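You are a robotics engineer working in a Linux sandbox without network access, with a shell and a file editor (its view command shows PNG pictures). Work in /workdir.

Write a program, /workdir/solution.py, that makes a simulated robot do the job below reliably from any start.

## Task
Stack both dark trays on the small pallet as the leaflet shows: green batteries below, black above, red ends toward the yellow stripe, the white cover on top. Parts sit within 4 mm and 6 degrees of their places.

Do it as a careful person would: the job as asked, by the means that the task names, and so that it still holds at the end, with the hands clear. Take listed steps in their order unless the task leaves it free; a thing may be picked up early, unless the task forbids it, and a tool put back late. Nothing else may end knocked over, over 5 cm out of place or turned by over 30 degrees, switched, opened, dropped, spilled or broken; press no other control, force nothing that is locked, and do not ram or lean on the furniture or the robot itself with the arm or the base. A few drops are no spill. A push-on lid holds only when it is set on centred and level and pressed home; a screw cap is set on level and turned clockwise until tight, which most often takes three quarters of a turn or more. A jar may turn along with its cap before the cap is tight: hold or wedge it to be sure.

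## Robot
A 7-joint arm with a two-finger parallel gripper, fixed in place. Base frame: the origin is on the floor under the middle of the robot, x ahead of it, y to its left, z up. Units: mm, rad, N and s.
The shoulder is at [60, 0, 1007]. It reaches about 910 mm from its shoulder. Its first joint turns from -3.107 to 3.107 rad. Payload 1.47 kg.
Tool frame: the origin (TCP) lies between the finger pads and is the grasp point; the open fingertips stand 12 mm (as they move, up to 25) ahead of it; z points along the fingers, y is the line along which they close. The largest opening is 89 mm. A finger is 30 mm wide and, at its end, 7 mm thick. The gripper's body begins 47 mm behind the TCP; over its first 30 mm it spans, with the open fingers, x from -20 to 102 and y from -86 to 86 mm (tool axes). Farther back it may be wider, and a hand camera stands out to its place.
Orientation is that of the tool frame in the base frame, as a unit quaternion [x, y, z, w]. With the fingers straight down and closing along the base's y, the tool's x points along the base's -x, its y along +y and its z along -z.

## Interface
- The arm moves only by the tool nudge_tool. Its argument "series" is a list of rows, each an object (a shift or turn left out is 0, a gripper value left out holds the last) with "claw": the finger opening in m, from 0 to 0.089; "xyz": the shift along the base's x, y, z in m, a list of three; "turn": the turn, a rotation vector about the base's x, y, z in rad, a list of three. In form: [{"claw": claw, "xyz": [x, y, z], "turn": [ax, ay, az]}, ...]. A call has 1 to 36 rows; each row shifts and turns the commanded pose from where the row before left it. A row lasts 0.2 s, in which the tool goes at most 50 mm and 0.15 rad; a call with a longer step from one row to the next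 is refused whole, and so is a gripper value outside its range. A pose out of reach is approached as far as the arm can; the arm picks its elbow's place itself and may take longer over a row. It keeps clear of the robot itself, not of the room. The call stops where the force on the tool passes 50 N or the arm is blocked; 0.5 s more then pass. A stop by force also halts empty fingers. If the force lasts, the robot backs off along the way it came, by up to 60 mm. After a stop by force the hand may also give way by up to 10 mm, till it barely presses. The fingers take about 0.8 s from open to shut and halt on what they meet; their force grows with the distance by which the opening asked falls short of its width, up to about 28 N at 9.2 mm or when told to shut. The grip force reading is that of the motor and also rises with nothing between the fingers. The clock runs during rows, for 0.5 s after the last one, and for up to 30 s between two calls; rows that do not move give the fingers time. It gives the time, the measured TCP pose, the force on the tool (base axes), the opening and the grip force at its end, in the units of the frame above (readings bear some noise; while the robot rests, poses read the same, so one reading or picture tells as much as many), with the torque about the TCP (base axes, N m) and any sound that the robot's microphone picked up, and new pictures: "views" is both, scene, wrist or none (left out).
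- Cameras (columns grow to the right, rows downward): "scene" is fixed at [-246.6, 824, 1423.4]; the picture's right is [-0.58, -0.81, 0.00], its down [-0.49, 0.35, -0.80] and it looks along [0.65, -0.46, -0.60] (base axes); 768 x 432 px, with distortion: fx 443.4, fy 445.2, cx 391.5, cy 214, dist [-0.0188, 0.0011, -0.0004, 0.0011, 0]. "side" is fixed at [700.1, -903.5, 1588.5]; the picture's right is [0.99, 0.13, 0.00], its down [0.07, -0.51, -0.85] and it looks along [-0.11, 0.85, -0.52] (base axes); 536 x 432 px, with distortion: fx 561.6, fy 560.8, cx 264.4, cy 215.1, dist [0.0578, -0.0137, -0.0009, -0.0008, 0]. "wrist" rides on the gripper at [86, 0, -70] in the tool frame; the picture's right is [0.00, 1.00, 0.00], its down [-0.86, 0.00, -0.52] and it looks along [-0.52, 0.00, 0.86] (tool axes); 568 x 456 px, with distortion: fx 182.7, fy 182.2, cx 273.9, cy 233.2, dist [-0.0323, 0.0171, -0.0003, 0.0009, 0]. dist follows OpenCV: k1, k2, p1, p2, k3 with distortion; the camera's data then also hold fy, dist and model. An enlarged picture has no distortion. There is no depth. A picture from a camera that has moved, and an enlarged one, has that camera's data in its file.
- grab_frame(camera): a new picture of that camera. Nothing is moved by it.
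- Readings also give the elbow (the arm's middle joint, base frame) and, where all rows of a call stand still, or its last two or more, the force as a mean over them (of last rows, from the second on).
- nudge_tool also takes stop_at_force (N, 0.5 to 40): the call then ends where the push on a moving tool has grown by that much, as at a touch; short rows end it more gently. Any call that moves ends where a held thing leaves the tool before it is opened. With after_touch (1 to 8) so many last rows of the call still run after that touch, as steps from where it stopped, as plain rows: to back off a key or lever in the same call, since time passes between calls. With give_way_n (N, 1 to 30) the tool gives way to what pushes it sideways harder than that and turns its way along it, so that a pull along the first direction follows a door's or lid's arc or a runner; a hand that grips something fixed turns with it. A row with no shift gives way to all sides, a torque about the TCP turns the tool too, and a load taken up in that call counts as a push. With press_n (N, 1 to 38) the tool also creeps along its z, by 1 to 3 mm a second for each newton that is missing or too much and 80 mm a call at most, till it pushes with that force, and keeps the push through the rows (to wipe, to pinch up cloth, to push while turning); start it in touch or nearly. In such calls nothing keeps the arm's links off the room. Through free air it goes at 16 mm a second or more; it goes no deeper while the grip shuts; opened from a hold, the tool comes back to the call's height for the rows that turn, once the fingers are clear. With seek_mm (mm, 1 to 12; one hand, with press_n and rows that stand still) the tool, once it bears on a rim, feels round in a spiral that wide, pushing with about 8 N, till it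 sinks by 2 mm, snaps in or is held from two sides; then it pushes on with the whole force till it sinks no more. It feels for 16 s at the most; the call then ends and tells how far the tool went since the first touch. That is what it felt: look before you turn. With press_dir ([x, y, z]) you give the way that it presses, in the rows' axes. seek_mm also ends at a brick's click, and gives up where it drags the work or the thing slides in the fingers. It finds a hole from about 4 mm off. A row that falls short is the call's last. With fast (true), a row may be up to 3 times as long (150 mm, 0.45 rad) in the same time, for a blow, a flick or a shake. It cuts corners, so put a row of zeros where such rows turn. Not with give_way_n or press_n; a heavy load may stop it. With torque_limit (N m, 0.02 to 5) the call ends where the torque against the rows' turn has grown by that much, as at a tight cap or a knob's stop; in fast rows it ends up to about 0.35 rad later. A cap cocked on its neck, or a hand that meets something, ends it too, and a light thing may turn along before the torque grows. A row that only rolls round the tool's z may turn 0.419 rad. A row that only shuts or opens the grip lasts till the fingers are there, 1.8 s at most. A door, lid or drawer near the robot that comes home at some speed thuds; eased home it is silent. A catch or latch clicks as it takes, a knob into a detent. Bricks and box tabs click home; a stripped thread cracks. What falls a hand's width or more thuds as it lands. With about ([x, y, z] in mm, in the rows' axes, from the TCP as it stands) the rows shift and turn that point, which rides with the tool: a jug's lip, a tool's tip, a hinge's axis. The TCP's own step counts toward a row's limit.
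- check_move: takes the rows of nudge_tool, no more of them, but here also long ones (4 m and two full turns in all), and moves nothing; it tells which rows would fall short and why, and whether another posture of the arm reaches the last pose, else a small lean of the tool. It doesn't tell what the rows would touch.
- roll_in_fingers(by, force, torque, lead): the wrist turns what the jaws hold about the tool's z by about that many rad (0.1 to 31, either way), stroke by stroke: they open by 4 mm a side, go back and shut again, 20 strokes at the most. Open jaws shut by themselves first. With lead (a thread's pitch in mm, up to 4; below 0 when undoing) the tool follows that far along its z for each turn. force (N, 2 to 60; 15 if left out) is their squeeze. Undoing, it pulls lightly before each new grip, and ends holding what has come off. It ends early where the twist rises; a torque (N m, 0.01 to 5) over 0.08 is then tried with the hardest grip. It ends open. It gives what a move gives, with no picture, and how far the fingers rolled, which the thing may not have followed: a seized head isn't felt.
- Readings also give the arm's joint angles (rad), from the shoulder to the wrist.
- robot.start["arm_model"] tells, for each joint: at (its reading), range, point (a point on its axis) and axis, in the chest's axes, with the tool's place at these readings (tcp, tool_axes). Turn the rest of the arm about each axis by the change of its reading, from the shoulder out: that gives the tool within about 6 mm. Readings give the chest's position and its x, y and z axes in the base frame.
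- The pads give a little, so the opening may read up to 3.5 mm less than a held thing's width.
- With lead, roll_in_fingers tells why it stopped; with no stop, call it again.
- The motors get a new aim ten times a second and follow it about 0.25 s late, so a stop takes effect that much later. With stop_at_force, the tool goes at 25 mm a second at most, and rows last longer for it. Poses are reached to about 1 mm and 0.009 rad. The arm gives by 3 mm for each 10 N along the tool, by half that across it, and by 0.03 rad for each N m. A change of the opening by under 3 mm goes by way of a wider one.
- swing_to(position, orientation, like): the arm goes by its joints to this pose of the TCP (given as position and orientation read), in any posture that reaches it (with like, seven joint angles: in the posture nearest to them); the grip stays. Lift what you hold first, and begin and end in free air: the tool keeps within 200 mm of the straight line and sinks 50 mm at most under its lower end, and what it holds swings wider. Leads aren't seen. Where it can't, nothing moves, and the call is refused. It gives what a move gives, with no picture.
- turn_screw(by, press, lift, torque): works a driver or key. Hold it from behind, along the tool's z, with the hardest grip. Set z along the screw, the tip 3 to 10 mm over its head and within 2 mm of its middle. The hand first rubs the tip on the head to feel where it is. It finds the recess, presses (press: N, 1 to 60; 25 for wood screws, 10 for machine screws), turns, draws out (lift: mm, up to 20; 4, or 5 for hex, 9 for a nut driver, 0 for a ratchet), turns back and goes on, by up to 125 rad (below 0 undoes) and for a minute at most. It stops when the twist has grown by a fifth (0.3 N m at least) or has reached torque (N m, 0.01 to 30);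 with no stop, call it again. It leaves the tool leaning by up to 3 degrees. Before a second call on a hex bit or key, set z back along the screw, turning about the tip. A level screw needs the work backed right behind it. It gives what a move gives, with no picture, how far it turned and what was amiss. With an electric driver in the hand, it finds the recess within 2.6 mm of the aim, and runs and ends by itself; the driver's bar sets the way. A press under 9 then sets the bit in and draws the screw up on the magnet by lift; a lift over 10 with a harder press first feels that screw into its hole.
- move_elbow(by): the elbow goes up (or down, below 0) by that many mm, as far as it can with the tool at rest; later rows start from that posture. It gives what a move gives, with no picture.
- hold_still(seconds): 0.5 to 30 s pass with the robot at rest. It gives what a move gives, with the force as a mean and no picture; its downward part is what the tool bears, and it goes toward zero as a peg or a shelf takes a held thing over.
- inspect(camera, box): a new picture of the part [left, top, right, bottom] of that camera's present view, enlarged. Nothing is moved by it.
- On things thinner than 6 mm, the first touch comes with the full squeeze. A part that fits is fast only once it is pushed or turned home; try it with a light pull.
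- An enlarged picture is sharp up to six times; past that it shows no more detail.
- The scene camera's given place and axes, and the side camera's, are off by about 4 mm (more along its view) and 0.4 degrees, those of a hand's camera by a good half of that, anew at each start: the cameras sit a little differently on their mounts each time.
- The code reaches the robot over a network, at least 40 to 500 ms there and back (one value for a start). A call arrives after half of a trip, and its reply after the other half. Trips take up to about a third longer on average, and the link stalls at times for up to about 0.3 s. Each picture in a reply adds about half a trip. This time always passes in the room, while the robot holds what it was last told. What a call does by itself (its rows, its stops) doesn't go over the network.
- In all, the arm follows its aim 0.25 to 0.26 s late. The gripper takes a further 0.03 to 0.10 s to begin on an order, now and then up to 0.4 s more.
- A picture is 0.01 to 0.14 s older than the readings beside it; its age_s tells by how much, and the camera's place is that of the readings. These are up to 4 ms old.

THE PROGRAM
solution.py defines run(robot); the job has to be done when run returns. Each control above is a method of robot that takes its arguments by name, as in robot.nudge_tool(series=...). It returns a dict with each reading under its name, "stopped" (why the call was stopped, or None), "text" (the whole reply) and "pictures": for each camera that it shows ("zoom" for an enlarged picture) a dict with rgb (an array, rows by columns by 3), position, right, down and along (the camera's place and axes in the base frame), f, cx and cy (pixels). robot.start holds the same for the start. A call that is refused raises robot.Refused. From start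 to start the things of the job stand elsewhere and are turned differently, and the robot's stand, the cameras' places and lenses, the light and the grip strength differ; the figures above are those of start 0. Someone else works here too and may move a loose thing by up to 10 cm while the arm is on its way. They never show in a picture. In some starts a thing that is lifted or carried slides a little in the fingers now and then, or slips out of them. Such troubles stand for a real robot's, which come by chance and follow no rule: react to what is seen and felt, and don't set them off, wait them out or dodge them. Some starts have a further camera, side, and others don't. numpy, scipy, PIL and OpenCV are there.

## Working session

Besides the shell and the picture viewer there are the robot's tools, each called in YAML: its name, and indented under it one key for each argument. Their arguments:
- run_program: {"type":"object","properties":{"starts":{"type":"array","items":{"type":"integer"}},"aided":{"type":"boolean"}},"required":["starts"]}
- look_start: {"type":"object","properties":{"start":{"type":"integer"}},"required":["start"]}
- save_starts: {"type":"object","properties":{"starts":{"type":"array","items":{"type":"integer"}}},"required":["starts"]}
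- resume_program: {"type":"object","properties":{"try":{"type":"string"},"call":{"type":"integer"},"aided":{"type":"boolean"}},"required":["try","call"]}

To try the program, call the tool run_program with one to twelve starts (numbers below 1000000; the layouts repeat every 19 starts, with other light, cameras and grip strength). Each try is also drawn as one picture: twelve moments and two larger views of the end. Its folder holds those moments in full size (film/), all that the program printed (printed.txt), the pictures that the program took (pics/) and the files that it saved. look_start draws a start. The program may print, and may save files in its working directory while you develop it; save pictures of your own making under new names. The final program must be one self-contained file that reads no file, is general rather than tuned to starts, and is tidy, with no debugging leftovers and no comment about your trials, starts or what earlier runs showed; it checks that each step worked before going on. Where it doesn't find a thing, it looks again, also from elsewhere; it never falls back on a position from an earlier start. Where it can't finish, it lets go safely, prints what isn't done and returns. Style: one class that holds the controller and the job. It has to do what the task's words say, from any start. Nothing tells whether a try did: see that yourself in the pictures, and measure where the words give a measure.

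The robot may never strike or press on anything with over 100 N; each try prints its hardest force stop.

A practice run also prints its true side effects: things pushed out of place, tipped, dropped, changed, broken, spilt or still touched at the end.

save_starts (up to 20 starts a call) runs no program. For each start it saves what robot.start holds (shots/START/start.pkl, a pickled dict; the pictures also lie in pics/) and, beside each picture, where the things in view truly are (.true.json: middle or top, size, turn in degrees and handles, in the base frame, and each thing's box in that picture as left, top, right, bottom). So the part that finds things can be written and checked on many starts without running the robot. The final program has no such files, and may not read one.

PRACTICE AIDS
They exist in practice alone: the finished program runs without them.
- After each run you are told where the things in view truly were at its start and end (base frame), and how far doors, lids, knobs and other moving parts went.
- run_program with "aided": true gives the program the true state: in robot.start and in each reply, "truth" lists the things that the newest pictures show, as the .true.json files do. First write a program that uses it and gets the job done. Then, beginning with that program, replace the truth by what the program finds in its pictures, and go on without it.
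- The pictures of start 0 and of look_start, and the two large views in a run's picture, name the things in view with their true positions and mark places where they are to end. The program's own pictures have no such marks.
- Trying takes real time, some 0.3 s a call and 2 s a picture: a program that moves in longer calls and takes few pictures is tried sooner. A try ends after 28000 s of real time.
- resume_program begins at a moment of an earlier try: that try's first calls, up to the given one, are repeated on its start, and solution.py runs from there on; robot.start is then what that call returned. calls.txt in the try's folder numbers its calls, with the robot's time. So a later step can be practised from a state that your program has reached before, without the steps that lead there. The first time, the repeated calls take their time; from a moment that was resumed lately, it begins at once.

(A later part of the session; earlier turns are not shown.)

```bash
cd /workdir && cat src/b_vision.py
```

```text
# ---------------------------------------------------------------- pictures

def camera_pose(picture):
    u, _, v = np.linalg.svd(np.c_[picture['right'], picture['down'], picture['along']])
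    return make_pose(u @ v, picture['position'])


def make_view(picture, mount=np.eye(4), hand=None, bench=BENCH):
    """A picture with its camera, put right by mount.

    hand is the (shape, pose) that blocks the view, bench the bench's colour as this camera sees it.
    """
    rgb = np.asarray(picture['rgb'], np.float32)
    return Record(rgb=rgb, smooth=cv2.GaussianBlur(rgb / 100, (0, 0), .8), hand=hand, bench=bench, colours=None,
                  pose=camera_pose(picture) @ mount, size=np.array(rgb.shape[1::-1]),
                  focal=np.array([picture['f'], picture.get('fy', picture['f'])]),
                  centre=np.array([picture['cx'], picture['cy']]), dist=picture.get('dist'))


def project(view, points):
    local = (points - view.pose[:3, 3]) @ view.pose[:3, :3]
    depth = np.maximum(local[..., 2], 1)
    x, y = local[..., 0] / depth, local[..., 1] / depth
    if view.dist is not None:
        k1, k2, p1, p2, k3 = view.dist
        r = x * x + y * y
        capped = np.minimum(r, 5)
        gain = 1 + capped * (k1 + capped * (k2 + capped * k3))
        x, y = (x * gain + 2 * p1 * x * y + p2 * (r + 2 * x * x),
                y * gain + 2 * p2 * x * y + p1 * (r + 2 * y * y))
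    return np.stack([x, y], -1) * view.focal + view.centre


def ramp(values, zero, one):
    return np.clip((values - zero) / (one - zero), 0, 1)


COLOURS = ('red', 'green', 'yellow', 'dark', 'white', 'paper', 'pale', 'bright', 'bench', 'shown')


def colour_maps(view):
    """For each of COLOURS a map of how well each pixel belongs to it, judged against the bench's colour."""
    if view.colours is None:
        shown = np.ones(view.rgb.shape[:2], np.uint8)
        if view.hand:
            shape, pose = view.hand
            for low, high in zip(shape.low, shape.high):
                outline = project(view, apply(pose, list(product(*np.linspace(low, high, 5).T))))
                cv2.fillConvexPoly(shown, cv2.convexHull(outline.clip(-3000, 3000).astype(np.int32)), 0)
        r, g, b = ((cv2.GaussianBlur(view.rgb, (0, 0), .6) + 4) / np.add(view.bench, 4)).transpose(2, 0, 1)
        tint, warmth = (cv2.GaussianBlur(np.log(ratio), (0, 0), .8) for ratio in (g / np.sqrt(r * b), r / b))
        plain = (shown > 0) & (g > .6) & (abs(tint) < .015) & (abs(warmth) < .06)
        exposure = np.median(g[plain]) if plain.sum() > 4000 else 1
        light = (r + g + b) / 3 / exposure
        maps = dict(red=ramp(r / np.maximum(g, b), 1.35, 1.8),
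                    green=ramp(g / np.maximum(r, b), 1.1, 1.25),
                    yellow=ramp(np.minimum(r, 1.2 * g) / b, 1.6, 2.2) * ramp(g / r, 1.3, 1.1),
                    dark=ramp(np.maximum(np.maximum(r, g), b) / exposure, .68, .52) * ramp(tint, .3, .15),
                    white=ramp(abs(tint + .06), .04, .02) * ramp(light, .7, .9) * ramp(warmth, .11, .06),
                    paper=ramp(abs(tint + .04), .028, .018) * ramp(light, .6, .75),
                    pale=ramp(light, .5, .7) * ramp(abs(tint), .3, .15),
                    bright=ramp(light, .7, 1.1) * ramp(abs(tint), .3, .15),
                    bench=ramp(tint, -.024, -.012) * ramp(tint, .08, .05) * ramp(light, .45, .6), shown=shown)
        view.colours = np.pad(np.array([maps[name] * shown for name in COLOURS], np.float32),
                              ((0, 0), (1, 1), (1, 1)))
    return view.colours


def colour_at(view, colour, points):
    pixels = np.clip(project(view, points) + 1.5, 0, view.size + 1).astype(int)
    return colour_maps(view)[colour, pixels[..., 1], pixels[..., 0]]


def bench_colour(views, pallet):
    """The bench's colour in these views, taken round the pallet."""
    points = apply(pallet, [(x, y, 0) for x, y in product(range(-180, 181, 15), range(-60, 136, 15))
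                            if abs(x) > 160 or y > 100])
    samples = []
    for view in views:
        pixels = project(view, points).astype(int)
        pixels = pixels[((pixels >= 0) & (pixels < view.size)).all(1)]
        samples += list(cv2.blur(view.rgb, (5, 5))[pixels[:, 1], pixels[:, 0]] + 4)
    samples = np.array(samples)
    samples = samples[samples.min(1) > .7 * np.percentile(samples.min(1), 75)]
    red, blue = np.median(samples[:, [0, 2]] / samples[:, 1:2], 0)
    return np.median(samples[:, 1]) * np.array([red, 1, blue]) - 4


def bare_places(views, centre, span, room, count):
    """Places within the span of centre where the bench is seen bare for this much room; the handiest first."""
    line = np.arange(-600, 601, 10)
    grid = np.stack(np.meshgrid(line, line, [0]), -1)[:, :, 0] + centre
    bare = np.max([colour_at(view, COLOURS.index('bench'), grid) for view in views], 0) > .5
    clear = 10 * cv2.distanceTransform(cv2.medianBlur(bare.astype(np.uint8), 3), cv2.DIST_L2, 5)
    worth = np.minimum(clear, room + 60) - abs(norm((grid - SHOULDER)[..., :2], axis=-1) - HANDY_RADIUS) / 4
    worth[(clear < room) | (norm(grid - centre, axis=-1) > span)] = -np.inf
    places = []
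    while worth.max() > -np.inf and len(places) < count:
        places.append(grid.reshape(-1, 3)[worth.argmax()])
        worth[norm(grid - places[-1], axis=-1) < room] = -np.inf
    return places


# ---------------------------------------------------------------- finding standing things by their colours

def patch(xs, ys, z, colour, weight, under=None, count=(6, 4)):
    """Points of a pattern; with under, a point counts only where its whole column has the colour."""
    places = list(product(np.linspace(*xs, count[0]), np.linspace(*ys, count[1])))
    return [(x, y, z, x, y, z if under is None else under, COLOURS.index(colour), weight / len(places))
            for x, y in places]


def frame(x, y, z, colour, weight, under=None, count=(8, 5)):
    """The same, round a rectangle."""
    return (patch((-x, x), (-y, y), z, colour, weight / 2, under, (count[0], 2)) +
            patch((-x, x), (-.8 * y, .8 * y), z, colour, weight / 2, under, (2, count[1])))


def make_pattern(points, turns, step, rest=np.eye(4), period=2 * np.pi, spread=1):
    """A pattern whose first patch, spread steps wide, anchors the search; rest is the thing's pose on a level place."""
    rows = np.array(points)
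    colour = rows[:, 6].astype(int)
    anchor = rows[:np.argmax(np.r_[(rows[:, 6:] != rows[0, 6:]).any(1), True])]
    return Record(top=rows[:, :3], bottom=rows[:, 3:6], colour=colour, weight=rows[:, 7], step=step, rest=rest,
                  spread=spread, anchor=anchor[:, :3].mean(0), yaws=np.arange(turns) * period / turns)


def battery_pattern(body, other):
    return make_pattern(patch((-43, -32), (-6, 6), 58, 'red', .3, count=(3, 3)) +
                        patch((-22, 24), (-8, 8), 57, body, .35, count=(6, 3)) +
                        patch((-22, 24), (-8, 8), 57, other, -.35, count=(4, 2)) +
                        patch((-20, 44), (-9, 9), 51, 'bench', -.3, count=(6, 2)) +
                        patch((34, 41), (0, 0), 57, 'bright', .15, count=(3, 1)) +
                        frame(55, 19, 54, 'bench', .2) + frame(45, 9, 3, 'bench', -.3) +
                        patch((-37, -37), (-17, 17), 58, 'red', -.2, count=(1, 2)), 60, 3)


def leaflet_pattern():
    rest = make_pose(turn(-LEAFLET_LEAN * X))
    rows = np.array(patch((-203, 203), (7, 7), 0, 'paper', .5, count=(14, 1)) +
                    patch((-203, 203), (20, 120), 0, 'paper', .5, count=(2, 8)) +
                    patch((-200, 200), (-9, -9), 0, 'bench', .3, count=(14, 1)) +
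                    patch((-200, 200), (-9, -9), 0, 'paper', -.3, count=(14, 1)) +
                    patch((-220, 220), (20, 120), 0, 'paper', -.5, count=(2, 8)))
    rows[:, :3] = rows[:, 3:6] = apply(rest, rows[:, [0, 2, 1]])
    return make_pattern(rows, 90, 10, rest)


PATTERNS = {
    'pallet': make_pattern(patch((-90, 90), (-75, -75), 41, 'yellow', .4, count=(9, 1)) +
                           frame(120, 60, 40, 'green', .3) + patch((-90, 90), (-40, 40), 40, 'green', .3) +
                           frame(140, 90, 40, 'green', -.5, under=20) +
                           patch((-108, 108), (-75, -75), 41, 'yellow', -.1, count=(2, 1)), 90, 5),
    'tray': make_pattern(patch((-80, 80), (-40, 40), 20, 'dark', .3) +
                         frame(104, 59, 33, 'dark', .5, under=10) +
                         patch((-107, 107), (-62, 62), 75, 'dark', .2, under=45, count=(2, 2)) +
                         frame(119, 74, 33, 'dark', -.6, under=8), 24, 11, period=np.pi, spread=4),
    'cover': make_pattern(patch((-80, 80), (-40, 40), 12, 'white', .4) + frame(104, 59, 12, 'white', .6) +
                          frame(117, 72, 12, 'white', -.7), 24, 11, period=np.pi, spread=4),
    'green': battery_pattern('green', 'dark'),
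    'black': battery_pattern('dark', 'green'),
    'leaflet': leaflet_pattern(),
}


def pattern_scores(view, pattern, anchors, yaw):
    axes = turn(yaw * Z)
    places = (anchors - axes @ pattern.anchor)[:, None].astype(np.float32)
    values = colour_at(view, pattern.colour, places + pattern.top @ axes.T)
    column = (pattern.top != pattern.bottom).any(1)
    if column.any():
        below = colour_at(view, pattern.colour[column], places + pattern.bottom[column] @ axes.T)
        values[:, column] = np.minimum(values[:, column], below)
    return values @ pattern.weight


def match_pattern(view, pattern, centre, radius, least=.5, most=6):
    """Poses within the radius of centre, and on its level, where the pattern's colours fit; best first."""
    span = radius + norm(pattern.anchor[:2])
    line = np.arange(-span, span, pattern.step)
    grid = np.stack(np.meshgrid(line, line, [pattern.anchor[2]], indexing='ij'), -1)[:, :, 0] + centre
    anchors = grid[cv2.blur(colour_at(view, pattern.colour[0], grid), (pattern.spread,) * 2) > .6]
    if not len(anchors):
        return []
    scores = np.array([pattern_scores(view, pattern, anchors, yaw) for yaw in pattern.yaws])
    yaws, scores = pattern.yaws[scores.argmax(0)], scores.max(0)
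    nearby = np.array(list(product(range(-2, 3), range(-2, 3), [0]))) * pattern.step / 3
    found = []
    while scores.max() > least - .2 and len(found) < most:
        best = scores.argmax()
        scores[norm(anchors - anchors[best], axis=1) < 6 * pattern.step] = -1
        fine_yaws = yaws[best] + np.arange(-2, 3) * pattern.yaws[1] / 3
        fine = np.array([pattern_scores(view, pattern, anchors[best] + nearby, yaw) for yaw in fine_yaws])
        k, j = np.nonzero(fine > fine.max() - .01)
        yaw = fine_yaws[k].mean()
        place = anchors[best] + nearby[j].mean(0) - turn(yaw * Z) @ pattern.anchor
        if fine.max() > least and norm(place - centre) < radius:
            found.append((fine.max(), level_pose(place, yaw) @ pattern.rest))
    return sorted(found, key=lambda match: -match[0])


# ---------------------------------------------------------------- fitting a shape to its edges

def visible_edges(view, shape, pose, others):
    """The shape's edge points that show in the view, with the change of colour expected across them."""
    eye, axes = view.pose[:3, 3], pose[:3, :3]
    points, first, second = apply(pose, shape.points), shape.first @ axes.T, shape.second @ axes.T
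    rays, pixels = unit(points - eye), project(view, points)
    facing = np.array([dots(first, rays) < 0, dots(second, rays) < 0])
    keep = facing.any(0) & ((pixels > 4) & (pixels < view.size - 5)).all(1)
    points, first, second, rays, bevel = (a[keep] for a in (points, first, second, rays, shape.bevel))
    outline = ~facing.all(0)[keep]
    along = np.cross(first, second)
    across = unit(np.cross(along, rays))
    across *= np.where(dots(across, first + second) < 0, -1, 1)[:, None]
    probes = unit(np.vstack([points, points + .4 * across, points - .4 * across]) - eye)
    depth, colour = cast_all([(shape, pose)] + others + ([view.hand] if view.hand else []), eye, probes)
    depth, colour = depth.reshape(3, -1), colour.reshape(3, -1, 3) / 100
    contrast, distance = colour[1] - colour[2], norm(points - eye, axis=1)
    keep = (depth[0] > distance - .3) & (depth[1] > distance - 2) & (norm(contrast, axis=1) > .1)
    share = np.where(outline, dots(across, first) < dots(across, second), .5)[:, None]
    points = points - bevel[:, None] * (share * first + (1 - share) * second)
    return Record(points=apply(inv(pose), points[keep]), along=along[keep] @ axes, across=across[keep] @ axes,
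                  contrast=unit(contrast[keep]),
                  weight=(np.minimum(norm(contrast, axis=1) / 2, 1) * np.where(outline, 1, .4))[keep])


def edge_profiles(view, edges, pose, reach):
    """How strongly the picture shows each edge at 25 offsets across it, from -reach to reach."""
    points = apply(pose, edges.points)
    pixels = project(view, points)
    slopes = np.stack([project(view, points + .1 * axis) - pixels for axis in np.eye(3)], 2) * 10
    along = unit(np.einsum('nij,nj->ni', slopes, edges.along @ pose[:3, :3].T))
    across = np.c_[-along[:, 1], along[:, 0]]
    direction = np.einsum('ni,nij->nj', across, slopes)
    side = np.sign(dots(direction, edges.across @ pose[:3, :3].T))[:, None]
    scale = norm(direction, axis=1)
    spacing = np.maximum(reach * scale / 12, .25)
    line = pixels[:, None] + (np.arange(-12, 13) * spacing[:, None])[..., None] * (across * side)[:, None]
    half = (across * side * np.maximum(spacing * .7, 1)[:, None])[:, None]
    change = sum(sign * cv2.remap(view.smooth, (line + sign * half + shift * along[:, None]).astype(np.float32),
                                  None, cv2.INTER_LINEAR, borderMode=cv2.BORDER_REPLICATE)
                 for sign in (-1, 1) for shift in (-1, 1)) / 2
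    return Record(points=points, direction=unit(direction * side), spacing=spacing / scale, pixel=1 / scale,
                  strength=np.einsum('nkc,nc->nk', change, edges.contrast))


def edge_offsets(profiles):
    """Where each edge lies in its profile (mm), and how sure that is."""
    strength, each = profiles.strength, np.arange(len(profiles.strength))
    peak = (strength * np.exp(-.5 * (np.arange(-12, 13) / 10) ** 2)).argmax(1).clip(1, 23)
    a, b, c = strength[each, peak - 1], strength[each, peak], strength[each, peak + 1]
    good = (b > .03) & (b >= a - .1 * b) & (b >= c - .1 * b)
    fine = np.clip(.5 * (a - c) / np.minimum(a - 2 * b + c, -1e-6), -1, 1)
    return (peak - 12 + fine) * profiles.spacing, np.where(good, b / (abs(b) + .12), 0)


def motion_slopes(profiles, frame_pose):
    """How far each edge moves for a shift along, or a turn about, the axes of a frame."""
    axes, arms = frame_pose[:3, :3], profiles.points - frame_pose[:3, 3]
    return np.c_[profiles.direction @ axes, np.cross(arms, profiles.direction) @ axes]


def motion(step):
    return make_pose(turn(step[3:]), step[:3])


def fit_pose(views, shape, pose, slack, others=(), pivot=None):
    """Fit a shape to the pictures' edges. Returns its pose and the share of its edges that were found.

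    slack is how far the first guess may be off: three shifts and three turns in the frame pivot.
    """
    pivot = make_pose(place=pose[:3, 3]) if pivot is None else pivot
    slack, guess, total = np.maximum(slack, 1e-6), pose, np.zeros(6)
    random = np.random.default_rng(0)
    lever = norm(apply(pose, shape.corners) - pivot[:3, 3], axis=1).max()
    widest = max(slack[:3].max(), .7 * lever * slack[3:].max())
    support = 0.0
    searches = [share for share in (1, .45, .2) if share * widest > 1.2]
    for stage, size in enumerate(searches + [2.0, 1.5, 1.2, 1.0]):
        if stage <= len(searches):
            sets = [(view, visible_edges(view, shape, pose, list(others))) for view in views]
            sets = [(view, edges) for view, edges in sets if len(edges.points) > 8]
            if not sets:
                return guess, 0.0
            weight = np.concatenate([edges.weight for _, edges in sets])
        reach = 1.6 * size * widest if stage < len(searches) else size
        each = [vars(edge_profiles(view, edges, pose, reach)) for view, edges in sets]
        profiles = Record(**{key: np.concatenate([one[key] for one in each]) for key in each[0]})
        slopes = motion_slopes(profiles, pivot)
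        if stage < len(searches):
            some = random.permutation(len(weight))[:500]
            steps = np.vstack([np.zeros(6), random.uniform(-1, 1, (3000, 6)) * slack * size])
            cells = np.rint(steps @ (slopes / profiles.spacing[:, None])[some].T).clip(-13, 13).astype(int) + 13
            votes = profiles.strength[some].clip(0)
            votes = np.pad(votes / (votes + .15) * weight[some, None], ((0, 0), (1, 1)))
            step = steps[votes[np.arange(len(some)), cells].sum(1).argmax()]
        else:
            offsets, sure = edge_offsets(profiles)
            tolerance = np.maximum(size / 2.5, .6 * profiles.pixel)
            step = np.zeros(6)
            for _ in range(3):
                trust = weight * sure / (1 + ((offsets - slopes @ step) / tolerance) ** 2) ** 2
                step = np.linalg.solve(slopes.T @ (slopes * trust[:, None]) + np.diag(slack ** -2),
                                       slopes.T @ (trust * offsets) - total * slack ** -2)
            support = weight @ ((sure > .3) & (abs(offsets - slopes @ step) < 1.5 * tolerance)) / weight.sum()
        total = total + step
        pose = pivot @ motion(total) @ inv(pivot) @ guess
    return pose, support


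def fit_mount(views, shape, pose):
    """Fit a shape at rest together with the error in the hand camera's mounting, which it puts right."""
    mount = np.eye(4)
    stiffness = np.diag(np.r_[1e-3, 1e-3, 1e-3, 1e9, 1e9, 1, .02, .02, .02, 2e3, 2e3, 2e3])
    for reach in (7, 6, 5, 4, 3, 2, 1.5, 1.2, 1.2, 1.2):
        pivot, normal, pull = make_pose(place=pose[:3, 3]), stiffness.copy(), np.zeros(12)
        for view in views:
            edges = visible_edges(view, shape, pose, [])
            if len(edges.points) > 8:
                profiles = edge_profiles(view, edges, pose, reach)
                offsets, sure = edge_offsets(profiles)
                slopes = np.c_[motion_slopes(profiles, pivot), -motion_slopes(profiles, view.pose)]
                trust = edges.weight * sure / (1 + (2.5 * offsets / reach) ** 2) ** 2
                normal += slopes.T @ (slopes * trust[:, None])
                pull += slopes.T @ (trust * offsets)
        step = np.linalg.solve(normal, pull)
        pose, mount = pivot @ motion(step[:6]) @ inv(pivot) @ pose, mount @ motion(step[6:])
        for view in views:
            view.pose = view.pose @ motion(step[6:])
    return pose, mount


# ---------------------------------------------------------------- finding a thing however it lies

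LOOKS = {RED: ('red', 8), METAL: ('pale', 12), BARCODE: ('pale', 4), GREEN: ('green', 1), LABEL: ('green', 1),
         WHITE: ('white', 1)}
ANCHORS = {'tray': ('dark', (0, 0, 20), 45 * DEG), 'cover': ('white', (0, 0, 12), 45 * DEG),
           'green': ('red', (-37.5, 0, 56), np.pi), 'black': ('red', (-37.5, 0, 56), np.pi)}    # colour, place, tilt


@lru_cache(maxsize=None)
def skin(kind, count=220):
    """Points on a thing's surface with their normals and colours; its telling marks get more of them."""
    shape, random, rows = SHAPES[kind], np.random.default_rng(0), []
    for low, high, colour in zip(shape.low, shape.high, shape.colour):
        name, stress = LOOKS.get(tuple(colour), ('dark', 1))
        for normal in (X, Y, Z, -X, -Y, -Z):
            points = random.uniform(low, high, (int(stress * (high - low)[normal == 0].prod() / 10), 3))
            points = np.where(normal == 0, points, np.where(normal > 0, high, low))
            outer = (points + .02 * normal)[:, None]
            rows += [np.r_[point, normal, COLOURS.index(name)]
                     for point in points[~((outer > shape.low) & (outer < shape.high)).all(2).any(1)]]
    rows = random.permutation(rows)[:count].astype(np.float32)
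    return Record(points=rows[:, :3], normals=rows[:, 3:6], colour=rows[:, 6].astype(int))


def make_evidence(view, bodies):
    """For each colour, how much each pixel of an enlarged view speaks for something besides the known bodies."""
    count = view.size // 4
    pixels = (np.dstack(np.meshgrid(*map(np.arange, count))) + .5) * view.size / count - .5
    rays = np.dstack([(pixels - view.centre) / view.focal, np.ones(count[::-1])]) @ view.pose[:3, :3].T
    drawn = np.c_[cast_all(bodies, view.pose[:3, 3], rays.reshape(-1, 3))].reshape(*count[::-1], 4)
    drawn = cv2.resize(drawn.astype(np.float32), view.size.tolist(), interpolation=cv2.INTER_NEAREST)
    expected = colour_maps(Record(rgb=drawn[..., 1:].copy(), hand=None, bench=BENCH, colours=None))
    seen = colour_maps(view)
    return Record(view=view, depth=np.pad(drawn[..., 0], 1),
                  maps=seen * (1.6 - .85 * maximum_filter(expected, (1, 9, 9))) - .6 * seen[COLOURS.index('shown')])


def weigh(evidence, colour, local):
    """The evidence for points of these colours, given in the camera's frame (x, y, z along the last axis but one)."""
    view, depth = evidence.view, np.maximum(local[..., 2, :], 1)
    column, row = (np.clip(local[..., k, :] / depth * float(view.focal[k]) + float(view.centre[k] + 1.5),
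                           0, int(view.size[k]) + 1).astype(int) for k in (0, 1))
    return evidence.maps[colour, row, column] * (depth < evidence.depth[row, column] + 4)


def skin_scores(evidence, kind, axes, places):
    """How well the thing would explain the views at each of many poses; 1 at best."""
    surface, total = skin(kind), 0
    for one in evidence:
        camera = one.view.pose
        turned = (camera[:3, :3].T @ axes).astype(np.float32)
        origins = ((places - camera[:3, 3]) @ camera[:3, :3]).astype(np.float32)
        facing = np.maximum(-np.einsum('ni,nij->nj', unit(origins), turned) @ surface.normals.T, 0)
        total += (facing * weigh(one, surface.colour, turned @ surface.points.T + origins[..., None])).mean(1)
    return 4 * total / len(evidence)


def likely_poses(evidence, kind, centre, radius, count=4):
    """The poses round centre, which lies on the bench, that best explain the colours; found by breeding guesses."""
    colour, anchor, tilt = ANCHORS[kind]
    random = np.random.default_rng(0)
    spots = centre + random.uniform((-radius, -radius, 0), (radius, radius, 260), (400000, 3))
    votes = sum(weigh(one, COLOURS.index(colour), apply(inv(one.view.pose), spots).T).clip(0) for one in evidence)
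    if votes.max() < 1.3:
        return []
    spots = random.choice(spots, 12000, p=votes.astype(float) ** 5 / (votes.astype(float) ** 5).sum())
    angles = random.uniform((0, np.cos(tilt), 0), (2 * np.pi, 1, 2 * np.pi), (len(spots), 3))
    angles[:, 1] = np.arccos(angles[:, 1])
    angles[::2, :2] = np.round(angles[::2, :2] / (np.pi / 2)) * np.pi / 2       # every other guess lies flat
    axes = Rotation.from_euler('zxz', angles).as_matrix()
    corners = SHAPES[kind].corners
    size = norm(corners[-1] - corners[0])
    for spread in (.22, .16, .11, .08, .055, .04, .03, 0):
        places = spots - axes @ anchor
        sunk = np.maximum(centre[2] - 3 - places[:, 2] - (axes[:, 2] @ corners.T).min(1), 0)
        order = (sunk / 50 - .2 * abs(axes[:, 2]).max(1) - skin_scores(evidence, kind, axes, places)).argsort()
        cells = np.c_[spots / size * 3, axes[:, :, 0] * 1.5, axes[:, :, 2] * 1.5][order].round()
        leaders = np.sort(np.unique(cells, axis=0, return_index=True)[1])[:int(4 + 250 * spread)]
        if spread:
            parents = order[np.tile(leaders, 2400 // len(leaders))]
            noise = random.normal(0, spread, (len(parents), 6)) * (np.arange(len(parents)) >= len(leaders))[:, None]
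            spots, axes = spots[parents] + noise[:, :3] * size / 4, turn(noise[:, 3:]) @ axes[parents]
    return [make_pose(axes[k], places[k]) for k in order[leaders[:count]]]
```

```bash
cd /workdir && cat src/c_paths.py src/d_grasps.py
```

```text
# ---------------------------------------------------------------- the arm's reach and its paths

SHOULDER = np.array([60.0, 0.0, 1007.0])
CAMERA = np.array([86.0, 0.0, -70.0])       # the wrist camera in the tool frame
HANDY_RADIUS = 540.0                        # here the hand can come down at any lean
WIDE_OPEN = 89.0


def azimuth(place):
    return heading(place - SHOULDER)


def spare_reach(pose):
    """How much farther the arm could stretch with the tool at this pose."""
    fingers = pose[:3, 2]
    arm = pose[:3, 3] - 247 * fingers - SHOULDER
    along = arm @ fingers
    return 649 - np.hypot(along, norm(arm - along * fingers) - 76)


def within_reach(pose, spare=12.0):
    """The pose, leaned outward about the TCP as far as it takes to reach it."""
    axis, leaned = np.cross(toward(azimuth(pose[:3, 3])), Z), pose
    for _ in range(20):
        missing = spare - spare_reach(leaned)
        if missing < .05:
            break
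        leaned = make_pose(turn(missing / 260 * axis) @ leaned[:3, :3], pose[:3, 3])
    return leaned


def straight(start, end, step, angle=.1):
    shift, swing = end[:3, 3] - start[:3, 3], turn_between(start, end)
    count = int(max(norm(shift) / step, norm(swing) / angle)) + 1
    return [make_pose(turn(share * swing) @ start[:3, :3], start[:3, 3] + share * shift)
            for share in np.arange(1, count + 1) / count]


def to_polar(pose, twist_near=0.0):
    """A tool pose as radius, azimuth, height, the hand's twist from facing outward, and its two tilts."""
    place = pose[:3, 3]
    yaw = np.arctan2(pose[1, 0] + pose[0, 1], pose[0, 0] - pose[1, 1])
    tilt = Rotation.from_matrix(fingers_down(yaw).T @ pose[:3, :3]).as_rotvec()
    twist = twist_near + wrap(yaw - azimuth(place) - twist_near)
    return np.r_[norm((place - SHOULDER)[:2]), azimuth(place), place[2], twist, tilt[:2]]


def from_polar(radius, angle, height, twist, tilt_x=0.0, tilt_y=0.0):
    return make_pose(fingers_down(angle + twist) @ turn([tilt_x, tilt_y, 0]),
                     np.r_[(SHOULDER + radius * toward(angle))[:2], height])


def curved(knots, step, angle=.1):
    """Tool poses along a line through polar knots; such a line never winds the wrist up."""
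    poses = []
    for a, b in zip(knots, knots[1:]):
        change = b - a
        length = norm([change[0], change[1] * max(a[0], b[0]), change[2]])
        count = int(np.ceil(max(length / step, norm([change[1] + change[3], *change[4:]]) / angle) - .01))
        poses += [within_reach(from_polar(*(a + change * (k + 1) / count))) for k in range(count)]
    return poses


def map_cells(points):
    return tuple((points[:, :2] / 5 + 250).clip(0, 499).astype(int).T)


def height_map(things, bench):
    """For each cell the top of what stands within 20 mm of it; the stack and the leaflet get a wider berth."""
    heights = np.full((500, 500), bench)
    for thing in things:
        points = apply(thing.pose, SHAPES[thing.kind].points)
        np.maximum.at(heights, map_cells(points), points[:, 2] + 9 * thing.fixed)
    return cv2.dilate(heights, cv2.getStructuringElement(cv2.MORPH_ELLIPSE, (9, 9)))


def arch(knots, points, heights, floor):
    """Raise polar knots till the points (tool frame) pass over the heights and the floor, with ramps between."""
    knots = knots.copy()
    for knot in knots:
        for _ in range(4):
            places = apply(within_reach(from_polar(*knot)), points)
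            lack = (np.maximum(heights[map_cells(places)], floor) - places[:, 2]).max() + 16
            if lack < 1:
                break
            knot[2] += lack
    run = np.r_[0, np.hypot(np.diff(knots[:, 0]), np.diff(knots[:, 1]) * knots[1:, 0]).cumsum()]
    knots[:, 2] = (knots[:, 2] - 1.5 * abs(run[:, None] - run)).max(1)
    return knots


def looking_at(target, axes, distance, slant=12 * DEG):
    """The tool pose whose camera has the target in the open part of its view; it leans out if it must."""
    for lean in np.arange(0, 60, 2) * DEG:
        leaned = turn(lean * np.cross(toward(azimuth(target)), Z)) @ axes
        pose = make_pose(leaned, target - leaned @ (CAMERA + distance * np.array([-np.sin(slant), 0, np.cos(slant)])))
        if spare_reach(pose) > 15:
            break
    return pose


# ---------------------------------------------------------------- grasps and places

STEEPEST = np.cos(56 * DEG)     # the fingers never lean more than this from straight down
ENTRY = {'tray': 8, 'cover': 8, 'green': 14, 'black': 14}     # how deep each kind sinks into its place


def grasps_on(top, closing, width, room, depth, slides, leans, cost=0.0, give=1.0, up=Z):
    """Grasps from above on a rib of this width, as tool poses in the thing's frame.

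    The fingers open by room more than the width and reach depth below top. They may slide along the rib,
    lean along it (degrees; above 0 the camera rises) and stand up to give degrees askew.
    """
    grasps = []
    for side, slide, lean in product((1, -1), slides, np.multiply(leans, DEG)):
        along = np.cross(side * closing, -up)
        axes = np.c_[along, side * closing, -up] @ turn(lean * Y)
        tip = top + slide * along - (depth - 14 * abs(np.sin(lean))) * up
        grasps.append(Record(pose=make_pose(axes, tip - fingertip(width) * axes[:, 2]), width=width, up=up,
                             opening=min(width + room, WIDE_OPEN), give=give * DEG,
                             cost=cost + abs(slide - 12 * np.sin(lean)) / 20 + abs(lean) * 3))
    return grasps


def tray_grasps():
    leans = range(0, 36, 5)
    grasps = grasps_on(25.2 * Z, X, 83.6, 6, 10, (-30, -15, 0), leans)
    for side in (-1, 1):
        grasps += grasps_on(25.2 * Z + side * 25 * X, X, 33.6, 6, 10, (-30, -15, 0), leans, cost=1.5)
        grasps += grasps_on(39 * Z + side * 63 * Y, Y, 4, 11, 13, (-30, -15, 0, 15), leans, cost=4)
    return grasps


def battery_grasps():
    """Grasps on a battery with any face up; those that lean far serve to turn it over by a quarter."""
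    half, grasps = np.array([48, 12.5, 29]), []
    for face, closing, depths in ((Z, Y, (32, 16)), (X, Y, (48, 25)), (Y, Z, (21, 14))):
        slides = np.array([-.8, -.5, -.25, 0, .25, .5, .8]) * (half @ (1 - face - closing))
        for up, depth, room in product((face, -face), depths, (14, 7)):
            grasps += grasps_on(29 * Z + half * up, closing, 2 * half @ closing, room, depth, slides,
                                (-45, -15, -8, 0, 8, 16, 24, 38, 45, 52), 3 * (depth < depths[0]) + (room < 14), 10, up)
    return grasps


GRASPS = {'tray': tray_grasps(), 'green': battery_grasps(), 'black': battery_grasps(),
          'cover': grasps_on(37.5 * Z, Y, 16.4, 16, 21, (-15, 0, 15), (0, 10, 20, 30))}


def strain(tool):
    """Grows as the hand twists toward the end of its last joint's travel or points back at the robot."""
    twist = abs(to_polar(tool)[3]) / DEG
    return twist / 400 + max(twist - 130, 0) / 20 + 3 * max(-tool[:3, 2] @ toward(azimuth(tool[:3, 3])), 0)


def way_out(tool):
    """The steepest direction in which the open fingers can slide off what stands between them."""
    return unit(Z - tool[2, 1] * tool[:3, 1])


def resting_poses(kind, place, up):
    """The poses, turned all round, of a thing that rests at a place with this face up."""
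    axes = turn(np.cross(up, Z) * np.pi / 2)
    corners = SHAPES[kind].corners @ axes.T
    rest = make_pose(axes, -np.r_[corners.mean(0)[:2], corners[:, 2].min()])
    return [level_pose(place, yaw * DEG) @ rest for yaw in range(0, 360, 30)]


def both_ways(pose):
    return [pose, pose @ level_pose((0, 0, 0), np.pi)]


def middle(thing):
    return apply(thing.pose, SHAPES[thing.kind].corners.mean(0))


def outline(thing, margin):
    corners = SHAPES[thing.kind].corners
    return apply(thing.pose, corners + margin * np.sign(corners - corners.mean(0)))


def extent(thing, direction):
    """How far it is from a thing's middle to its surface in this direction."""
    return 200 - cast(SHAPES[thing.kind], thing.pose, middle(thing) + 200 * direction, -direction[None])[0][0]


def touching(point, axes):
    """The tool pose with these axes whose shut fingertips rest on the point."""
    points = hand_shape(0).points @ axes.T
    return make_pose(axes, point - points[points[:, 2] < points[:, 2].min() + 1].mean(0))


def apart(thing, other):
    return norm(middle(thing) - middle(other))


def same_place(thing, other):
    """Whether two things of one build would overlap."""
    shape, local = SHAPES[thing.kind], apply(inv(thing.pose), middle(other))
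    return ((shape.corners == SHAPES[other.kind].corners).all() and
            ((local > shape.corners[0] - 5) & (local < shape.corners[-1] + 5)).all())


def is_at(thing, goals, limit):
    """Whether a thing sits at one of the goals, with its middle at most limit aside and no corner perched."""
    goal = min(goals, key=lambda goal: norm(turn_between(goal, thing.pose)))
    off = outline(thing, 0) - apply(goal, SHAPES[thing.kind].corners)
    return norm(off.mean(0)[:2]) < limit and abs(off[:, 2]).max() < limit and norm(turn_between(goal, thing.pose)) < 4 * DEG
```

```bash
cd /workdir && sed -n 1,300p src/e_job.py
```

```text
# ---------------------------------------------------------------- the controller and the job

COUNTS = {'tray': 2, 'cover': 1, 'green': 4, 'black': 4}
SUPPORT = {'tray': .38, 'cover': .45, 'green': .5, 'black': .5}     # the share of a thing's edges that must show
NAMES = {'tray': 'a tray', 'cover': 'the cover', 'green': 'a green battery', 'black': 'a black battery'}


def slack(shift, lift, tilt, spin):
    """How far a thing at rest may be from its supposed pose (mm and degrees)."""
    return np.array([shift, shift, lift, tilt * DEG, tilt * DEG, spin * DEG])


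class TrayStacker:
    """Drives the arm, keeps track of the things on the bench, and builds the stack.

    A step that does not work raises RuntimeError; place() then looks again and tries anew.
    """

    def __init__(self, robot):
        self.robot = robot
        self.note(robot.start)
        self.lens = make_view(robot.start['pictures']['wrist'])
        self.camera = inv(self.tool) @ self.lens.pose
        self.mount = np.eye(4)
        self.bench_colour, self.bench_height = BENCH, 740.0
        self.things, self.pallet, self.held = [], None, None
        self.tried_grasps = []

    # ------------------------------------------------------------ moving

    def note(self, reply):
        self.reply = reply
        self.tool = make_pose(Rotation.from_quat(reply['orientation']).as_matrix(), reply['position'])

    def grips(self, grasp):
        return max(grasp.width - 4.5, grasp.width / 2) < self.reply['width'] < grasp.width + 3

    def follow(self, poses, **options):
        """Take the tool through the poses. With stop_at_force, tell whether it ended at a touch."""
        poses = [self.tool] + poses
        rows = [{'xyz': ((b[:3, 3] - a[:3, 3]) / 1000).tolist(), 'turn': turn_between(a, b).tolist()}
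                for a, b in zip(poses, poses[1:])]
        for first in range(0, len(rows), 36):
            self.note(self.robot.nudge_tool(series=rows[first:first + 36], **options))
            if self.held and not self.grips(self.held.grasp):
                raise RuntimeError('it slipped out of the fingers')
            if self.reply['stopped']:
                if 'stop_at_force' in options:
                    return True
                raise RuntimeError(self.reply['stopped'])
        if norm(self.tool[:3, 3] - poses[-1][:3, 3]) > 15 or norm(turn_between(self.tool, poses[-1])) > 4 * DEG:
            raise RuntimeError('the arm fell short')
        return False

    def move(self, goal, step, **options):
        poses = [within_reach(pose, 6) for pose in straight(self.tool, goal, step, .06)]
        return self.follow(poses + poses[-1:], **options)

    def creep(self, goal, step=5.0):
        """Move gently and tell whether something stopped the tool; one touch alone may be a jolt of the arm."""
        return self.move(goal, step, stop_at_force=6) and self.move(goal, 2, stop_at_force=6)

    def settle(self, goal):
        """Bring the tool to a near goal as exactly as the arm allows; tells whether something is in the way."""
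        for _ in range(4):
            if self.creep(goal):
                return True
            if norm(self.tool[:3, 3] - goal[:3, 3]) < .8 and norm(turn_between(self.tool, goal)) < .5 * DEG:
                break
        return False

    def set_opening(self, opening):
        self.note(self.robot.nudge_tool(series=[{'claw': opening / 1000}]))

    def travel(self, goal):
        """Go to the goal, or as near above it as clears all known things and any battery standing anywhere."""
        start = to_polar(self.tool, -self.reply['joint angles'][6])
        change = to_polar(goal, start[3] / 15) - start
        step = 22 if self.held else 32
        length = np.hypot(change[0], change[1] * max(start[0], start[0] + change[0]))
        shares = np.linspace(0, 1, int(max(length / step, norm([change[1] + change[3], *change[4:]]) / .09)) + 2)
        knots = start + np.outer(shares, change)
        heights = height_map([thing for thing in self.things if thing is not self.held], self.bench_height)
        hand = hand_shape(round(self.reply['width'])).points
        if self.held:
            knots = self.carrying_way(knots, hand, heights)
        else:
            knots = arch(knots, hand, heights, self.bench_height + 66)
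        rise, poses = curved([start, knots[0]], step), curved(knots, 1.3 * step)
        poses = rise + rise[-1:] + poses + [within_reach(from_polar(*knots[-1]))] * 2
        self.follow(poses)

    def carrying_way(self, knots, hand, heights):
        """Bend and raise a line of knots: beside things rather than over them, and away from the bench's edge."""
        load, ways = apply(self.held.grip, SHAPES[self.held.kind].points), []
        for bulge in (0, 40, -40, 80, -80):
            way = knots.copy()
            way[:, 0] += bulge * np.sin(np.linspace(0, np.pi, len(way)))
            way[1:-1, 2] = min(way[[0, -1], 2])
            way = arch(way, np.vstack([hand, load]), heights, self.bench_height + 58)
            tools = [from_polar(*knot) for knot in way]
            beneath = np.mean([heights[map_cells(apply(tool, load))].max() for tool in tools])
            depth = apply(inv(self.pallet.pose), [tool[:3, 3] for tool in tools])[:, 1]
            astray = abs(bulge) / 10 + np.maximum(way[:, 0] - 700, 0).mean() + min(depth[[0, -1]]) - depth.min()
            ways.append((way[:, 2].mean() + beneath + astray, way))
        return min(ways, key=lambda way: way[0])[1]

    def take_posture(self, angle):
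        """Swing to a raised pose with the elbow upright and the wrist unwound."""
        pose = from_polar(450, angle, self.bench_height + 340, 0)
        self.note(self.robot.swing_to(position=pose[:3, 3].tolist(), like=[float(angle), 0, 0, 1.9, 0, 1.25, 0],
                                      orientation=Rotation.from_matrix(pose[:3, :3]).as_quat().tolist()))

    # ------------------------------------------------------------ seeing

    def wrist_view(self, picture):
        return make_view(picture, self.mount, (hand_shape(round(self.reply['width']), 3), self.tool), self.bench_colour)

    def look(self):
        return self.wrist_view(self.robot.grab_frame(camera='wrist')['pictures']['wrist'])

    def look_at(self, points):
        """An enlarged view that takes the points in."""
        self.lens.pose = self.tool @ self.camera @ self.mount
        pixels = project(self.lens, points)
        low = pixels.min(0).clip(0, self.lens.size - 60)
        high = pixels.max(0).clip(low + 60, self.lens.size)
        reply = self.robot.inspect(camera='wrist', box=np.r_[low, high].astype(int).tolist())
        return self.wrist_view(reply['pictures']['zoom'])

    def views_round(self, points, distance):
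        """Enlarged views of the points from five sides."""
        centre, views = points.mean(0), []
        for twist, lean, aside in ((90, 0, 50), (0, 0, 120), (0, 30, 0), (0, 0, -120), (-90, 0, -50)):
            axes = fingers_down(azimuth(centre) + twist * DEG) @ turn(lean * DEG * Y)
            self.travel(looking_at(centre - aside * axes[:, 1], axes, distance))
            views.append(self.look_at(points))
        return views

    def overview(self, twist=-90):
        """Wide views along the whole bench, each with the place beneath it."""
        views = []
        for angle in np.array([36, 14, -8, -30]) * DEG * np.sign(twist):
            self.travel(from_polar(HANDY_RADIUS, azimuth(middle(self.pallet)) + angle, self.bench_height + 340, twist * DEG))
            views.append(self.look())
        return views

    def viewpoint(self, thing, tool, aside=0.0):
        """A pose to view a thing from above, with the hand twisted as at the given tool pose."""
        axes = fingers_down(to_polar(tool)[[1, 3]].sum())
        distance = 200 if thing.kind in ('green', 'black') else 250
        return looking_at(middle(thing) + aside * axes[:, 1], axes, distance, 16 * DEG)

    def bodies(self, thing=None):
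        """The shapes and poses of the known things, or of this thing's neighbours."""
        return [(SHAPES[other.kind], other.pose) for other in self.things
                if not thing or other is not thing and other.kind != 'leaflet' and apart(other, thing) < 260]

    def measure(self, thing, views, leeway, pivot=None):
        """Fit a thing's pose to the views; returns the share of its edges that were found."""
        thing.pose, support = fit_pose(views, SHAPES[thing.kind], thing.pose, leeway, self.bodies(thing), pivot)
        return support

    def measure_from(self, guesses, thing, views, pivot):
        """The same from several guesses (pose, leeway, doubt), keeping the best."""
        fits = []
        for thing.pose, leeway, doubt in guesses:
            fits.append((self.measure(thing, views, leeway, pivot) - doubt, thing.pose))
        support, thing.pose = max(fits, key=lambda fit: fit[0])
        return support

    # ------------------------------------------------------------ knowing where things are

    def pallet_views(self):
        """Views that may show the pallet: the fixed cameras' first, then the hand's from all round."""
        yield from (make_view(picture) for name, picture in self.robot.start['pictures'].items() if name != 'wrist')
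        self.take_posture(azimuth(self.tool[:3, 3]))
        for angle in (0, 35, 70, -35, -70):
            self.travel(from_polar(480, angle * DEG, self.bench_height + 340, 0, 0, 15 * DEG))
            yield self.look()

    def find_pallet(self):
        for view in self.pallet_views():
            for _, pose in match_pattern(view, PATTERNS['pallet'], np.r_[SHOULDER[:2], self.bench_height], 850, .75, 1):
                pallet = Record(kind='pallet', pose=pose, fixed=True)
                self.take_posture(azimuth(pose[:3, 3]))
                self.travel(looking_at(middle(pallet), fingers_down(azimuth(pose[:3, 3])), 290))
                if self.measure(pallet, [self.look_at(outline(pallet, 50))], slack(30, 10, 0, 4)) > .6:
                    self.pallet = pallet
                    self.things.append(pallet)
                    return
        raise RuntimeError('the pallet is nowhere to be seen')

    def find_leaflet(self):
        """The leaflet stands tall behind the pallet, so the paths must know of it."""
        behind = apply(self.pallet.pose, 180 * Y)
        for turned in (0, 12, -12):
            self.travel(from_polar(470, azimuth(behind) + turned * DEG, self.bench_height + 340, 0, 0, 35 * DEG))
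            for _, pose in match_pattern(self.look(), PATTERNS['leaflet'], behind, 220, 1.0, 3):
                self.things.append(Record(kind='leaflet', pose=pose, fixed=True))
                return

    def calibrate(self):
        """View the pallet from several sides to learn its pose, the bench's level and how the camera sits."""
        views = self.views_round(outline(self.pallet, 35), 245)
        self.pallet.pose, self.mount = fit_mount(views, SHAPES['pallet'], self.pallet.pose)
        self.bench_height = self.pallet.pose[2, 3]
        self.bench_colour = bench_colour(views, self.pallet.pose)

    def loose(self, kind=None):
        return [thing for thing in self.things if not thing.fixed and kind in (None, thing.kind)]

    def missing(self):
        return [kind for kind, count in COUNTS.items() if sum(thing.kind == kind for thing in self.things) < count]

    def forget(self, thing):
        self.things = [other for other in self.things if other is not thing]

    def stands(self, thing):
        """Whether a thing stands upright on the bench."""
        return thing.pose[2, 2] > np.cos(3 * DEG) and abs(thing.pose[2, 3] - self.bench_height) < 3.5

    def hidden(self, view, place):
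        """Whether the pallet, the stack or a fallen thing is between the camera and a place."""
        eye = view.pose[:3, 3]
        bodies = [(SHAPES[thing.kind], thing.pose) for thing in self.things if thing.fixed or not self.stands(thing)]
        return cast_all(bodies, eye, unit(place - eye)[None])[0] < norm(place - eye)

    def detect(self, view, centre, radius):
        """Sightings of the things that stand on the bench round centre."""
        sightings = []
        for kind in COUNTS:
            for score, pose in match_pattern(view, PATTERNS[kind], np.r_[centre[:2], self.bench_height], radius, .7):
                thing = Record(kind=kind, pose=pose, fixed=False)
                if not self.hidden(view, middle(thing)):
                    thing.pose, support = fit_pose([view], SHAPES[kind], pose, slack(8, .5, 0, 5))
                    thing.quality = score + support
                    if support > .35 and thing.quality > 1.22:
                        sightings.append(thing)
        return sightings

    def learn(self, sightings):
        """Each sighting is a known thing in its old place, a missing one, or one that has been moved."""
        unseen = [thing for thing in self.loose() if self.stands(thing)]
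        seen = [thing for thing in self.things if thing.fixed or not self.stands(thing)]
        known = [any(same_place(thing, sighting) for thing in unseen) for sighting in sightings]
        for _, sighting in sorted(zip(known, sightings), key=lambda pair: (-pair[0], -pair[1].quality)):
            if any(same_place(thing, sighting) for thing in seen):
                continue
            nearest = min((thing for thing in unseen if thing.kind == sighting.kind),
                          key=lambda thing: apart(thing, sighting), default=None)
            if sighting.kind in self.missing() and not (nearest and same_place(nearest, sighting)):
                self.things.append(sighting)
            elif nearest and apart(nearest, sighting) < 140:
                nearest.pose = sighting.pose
                unseen = [thing for thing in unseen if thing is not nearest]
            seen.append(sighting)

    def survey(self, twist):
        self.learn([sighting for view in self.overview(twist) for sighting in self.detect(view, view.pose[:3, 3], 450)])

    def locate(self, views, centre):
        """The missing thing that best explains what is new in the views, if there is one."""
        evidence, found = [make_evidence(view, self.bodies()) for view in views], []
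        for kind in self.missing():
            for pose in likely_poses(evidence, kind, centre, 190):
                thing = Record(kind=kind, pose=pose, fixed=False)
                for size in (6, 3):
                    support = self.measure(thing, views, slack(size, size, size, size), make_pose(place=middle(thing)))
                score = skin_scores(evidence, kind, thing.pose[None, :3, :3], thing.pose[None, :3, 3])[0]
                if support > SUPPORT[kind] and score > .12:
                    found.append((score + support, thing))
        return max(found, key=lambda pair: pair[0])[1] if found else None

    def search(self, place):
        """Look at a place from all sides: drop what is no longer there, and find missing things however they lie."""
        centre = np.r_[place[:2], self.bench_height]
        top = max([60] + [outline(thing, 0)[:, 2].max() - centre[2] + 30 for thing in self.things
                          if thing.kind != 'leaflet' and norm(middle(thing)[:2] - place[:2]) < 150])
        views = self.views_round(np.array([centre + 160 * toward(angle * DEG) + height * Z
                                           for angle, height in product(range(0, 360, 45), (0, top))]), 280)
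        for thing in self.loose():
            if norm(middle(thing)[:2] - place[:2]) < 150 and self.measure(thing, views, slack(4, 2, 1, 3)) < SUPPORT[thing.kind]:
                self.forget(thing)
        while self.missing():
            thing = self.locate(views, centre)
            if not thing:
                break
            self.things.append(thing)

    def search_from(self, place, most):
        """Search the bench, patch by patch outward from a place, till nothing is missing."""
        patches = apply(self.pallet.pose, [(x, y, 0) for x, y in product(range(-480, 481, 240), (-200, 0))])
        for patch in sorted(patches, key=lambda patch: norm(patch[:2] - place[:2]))[:most]:
            if self.missing():
                self.search(patch)

    # ------------------------------------------------------------ choosing what to do

    def clearance(self, shape, pose, things, but, limit):
```

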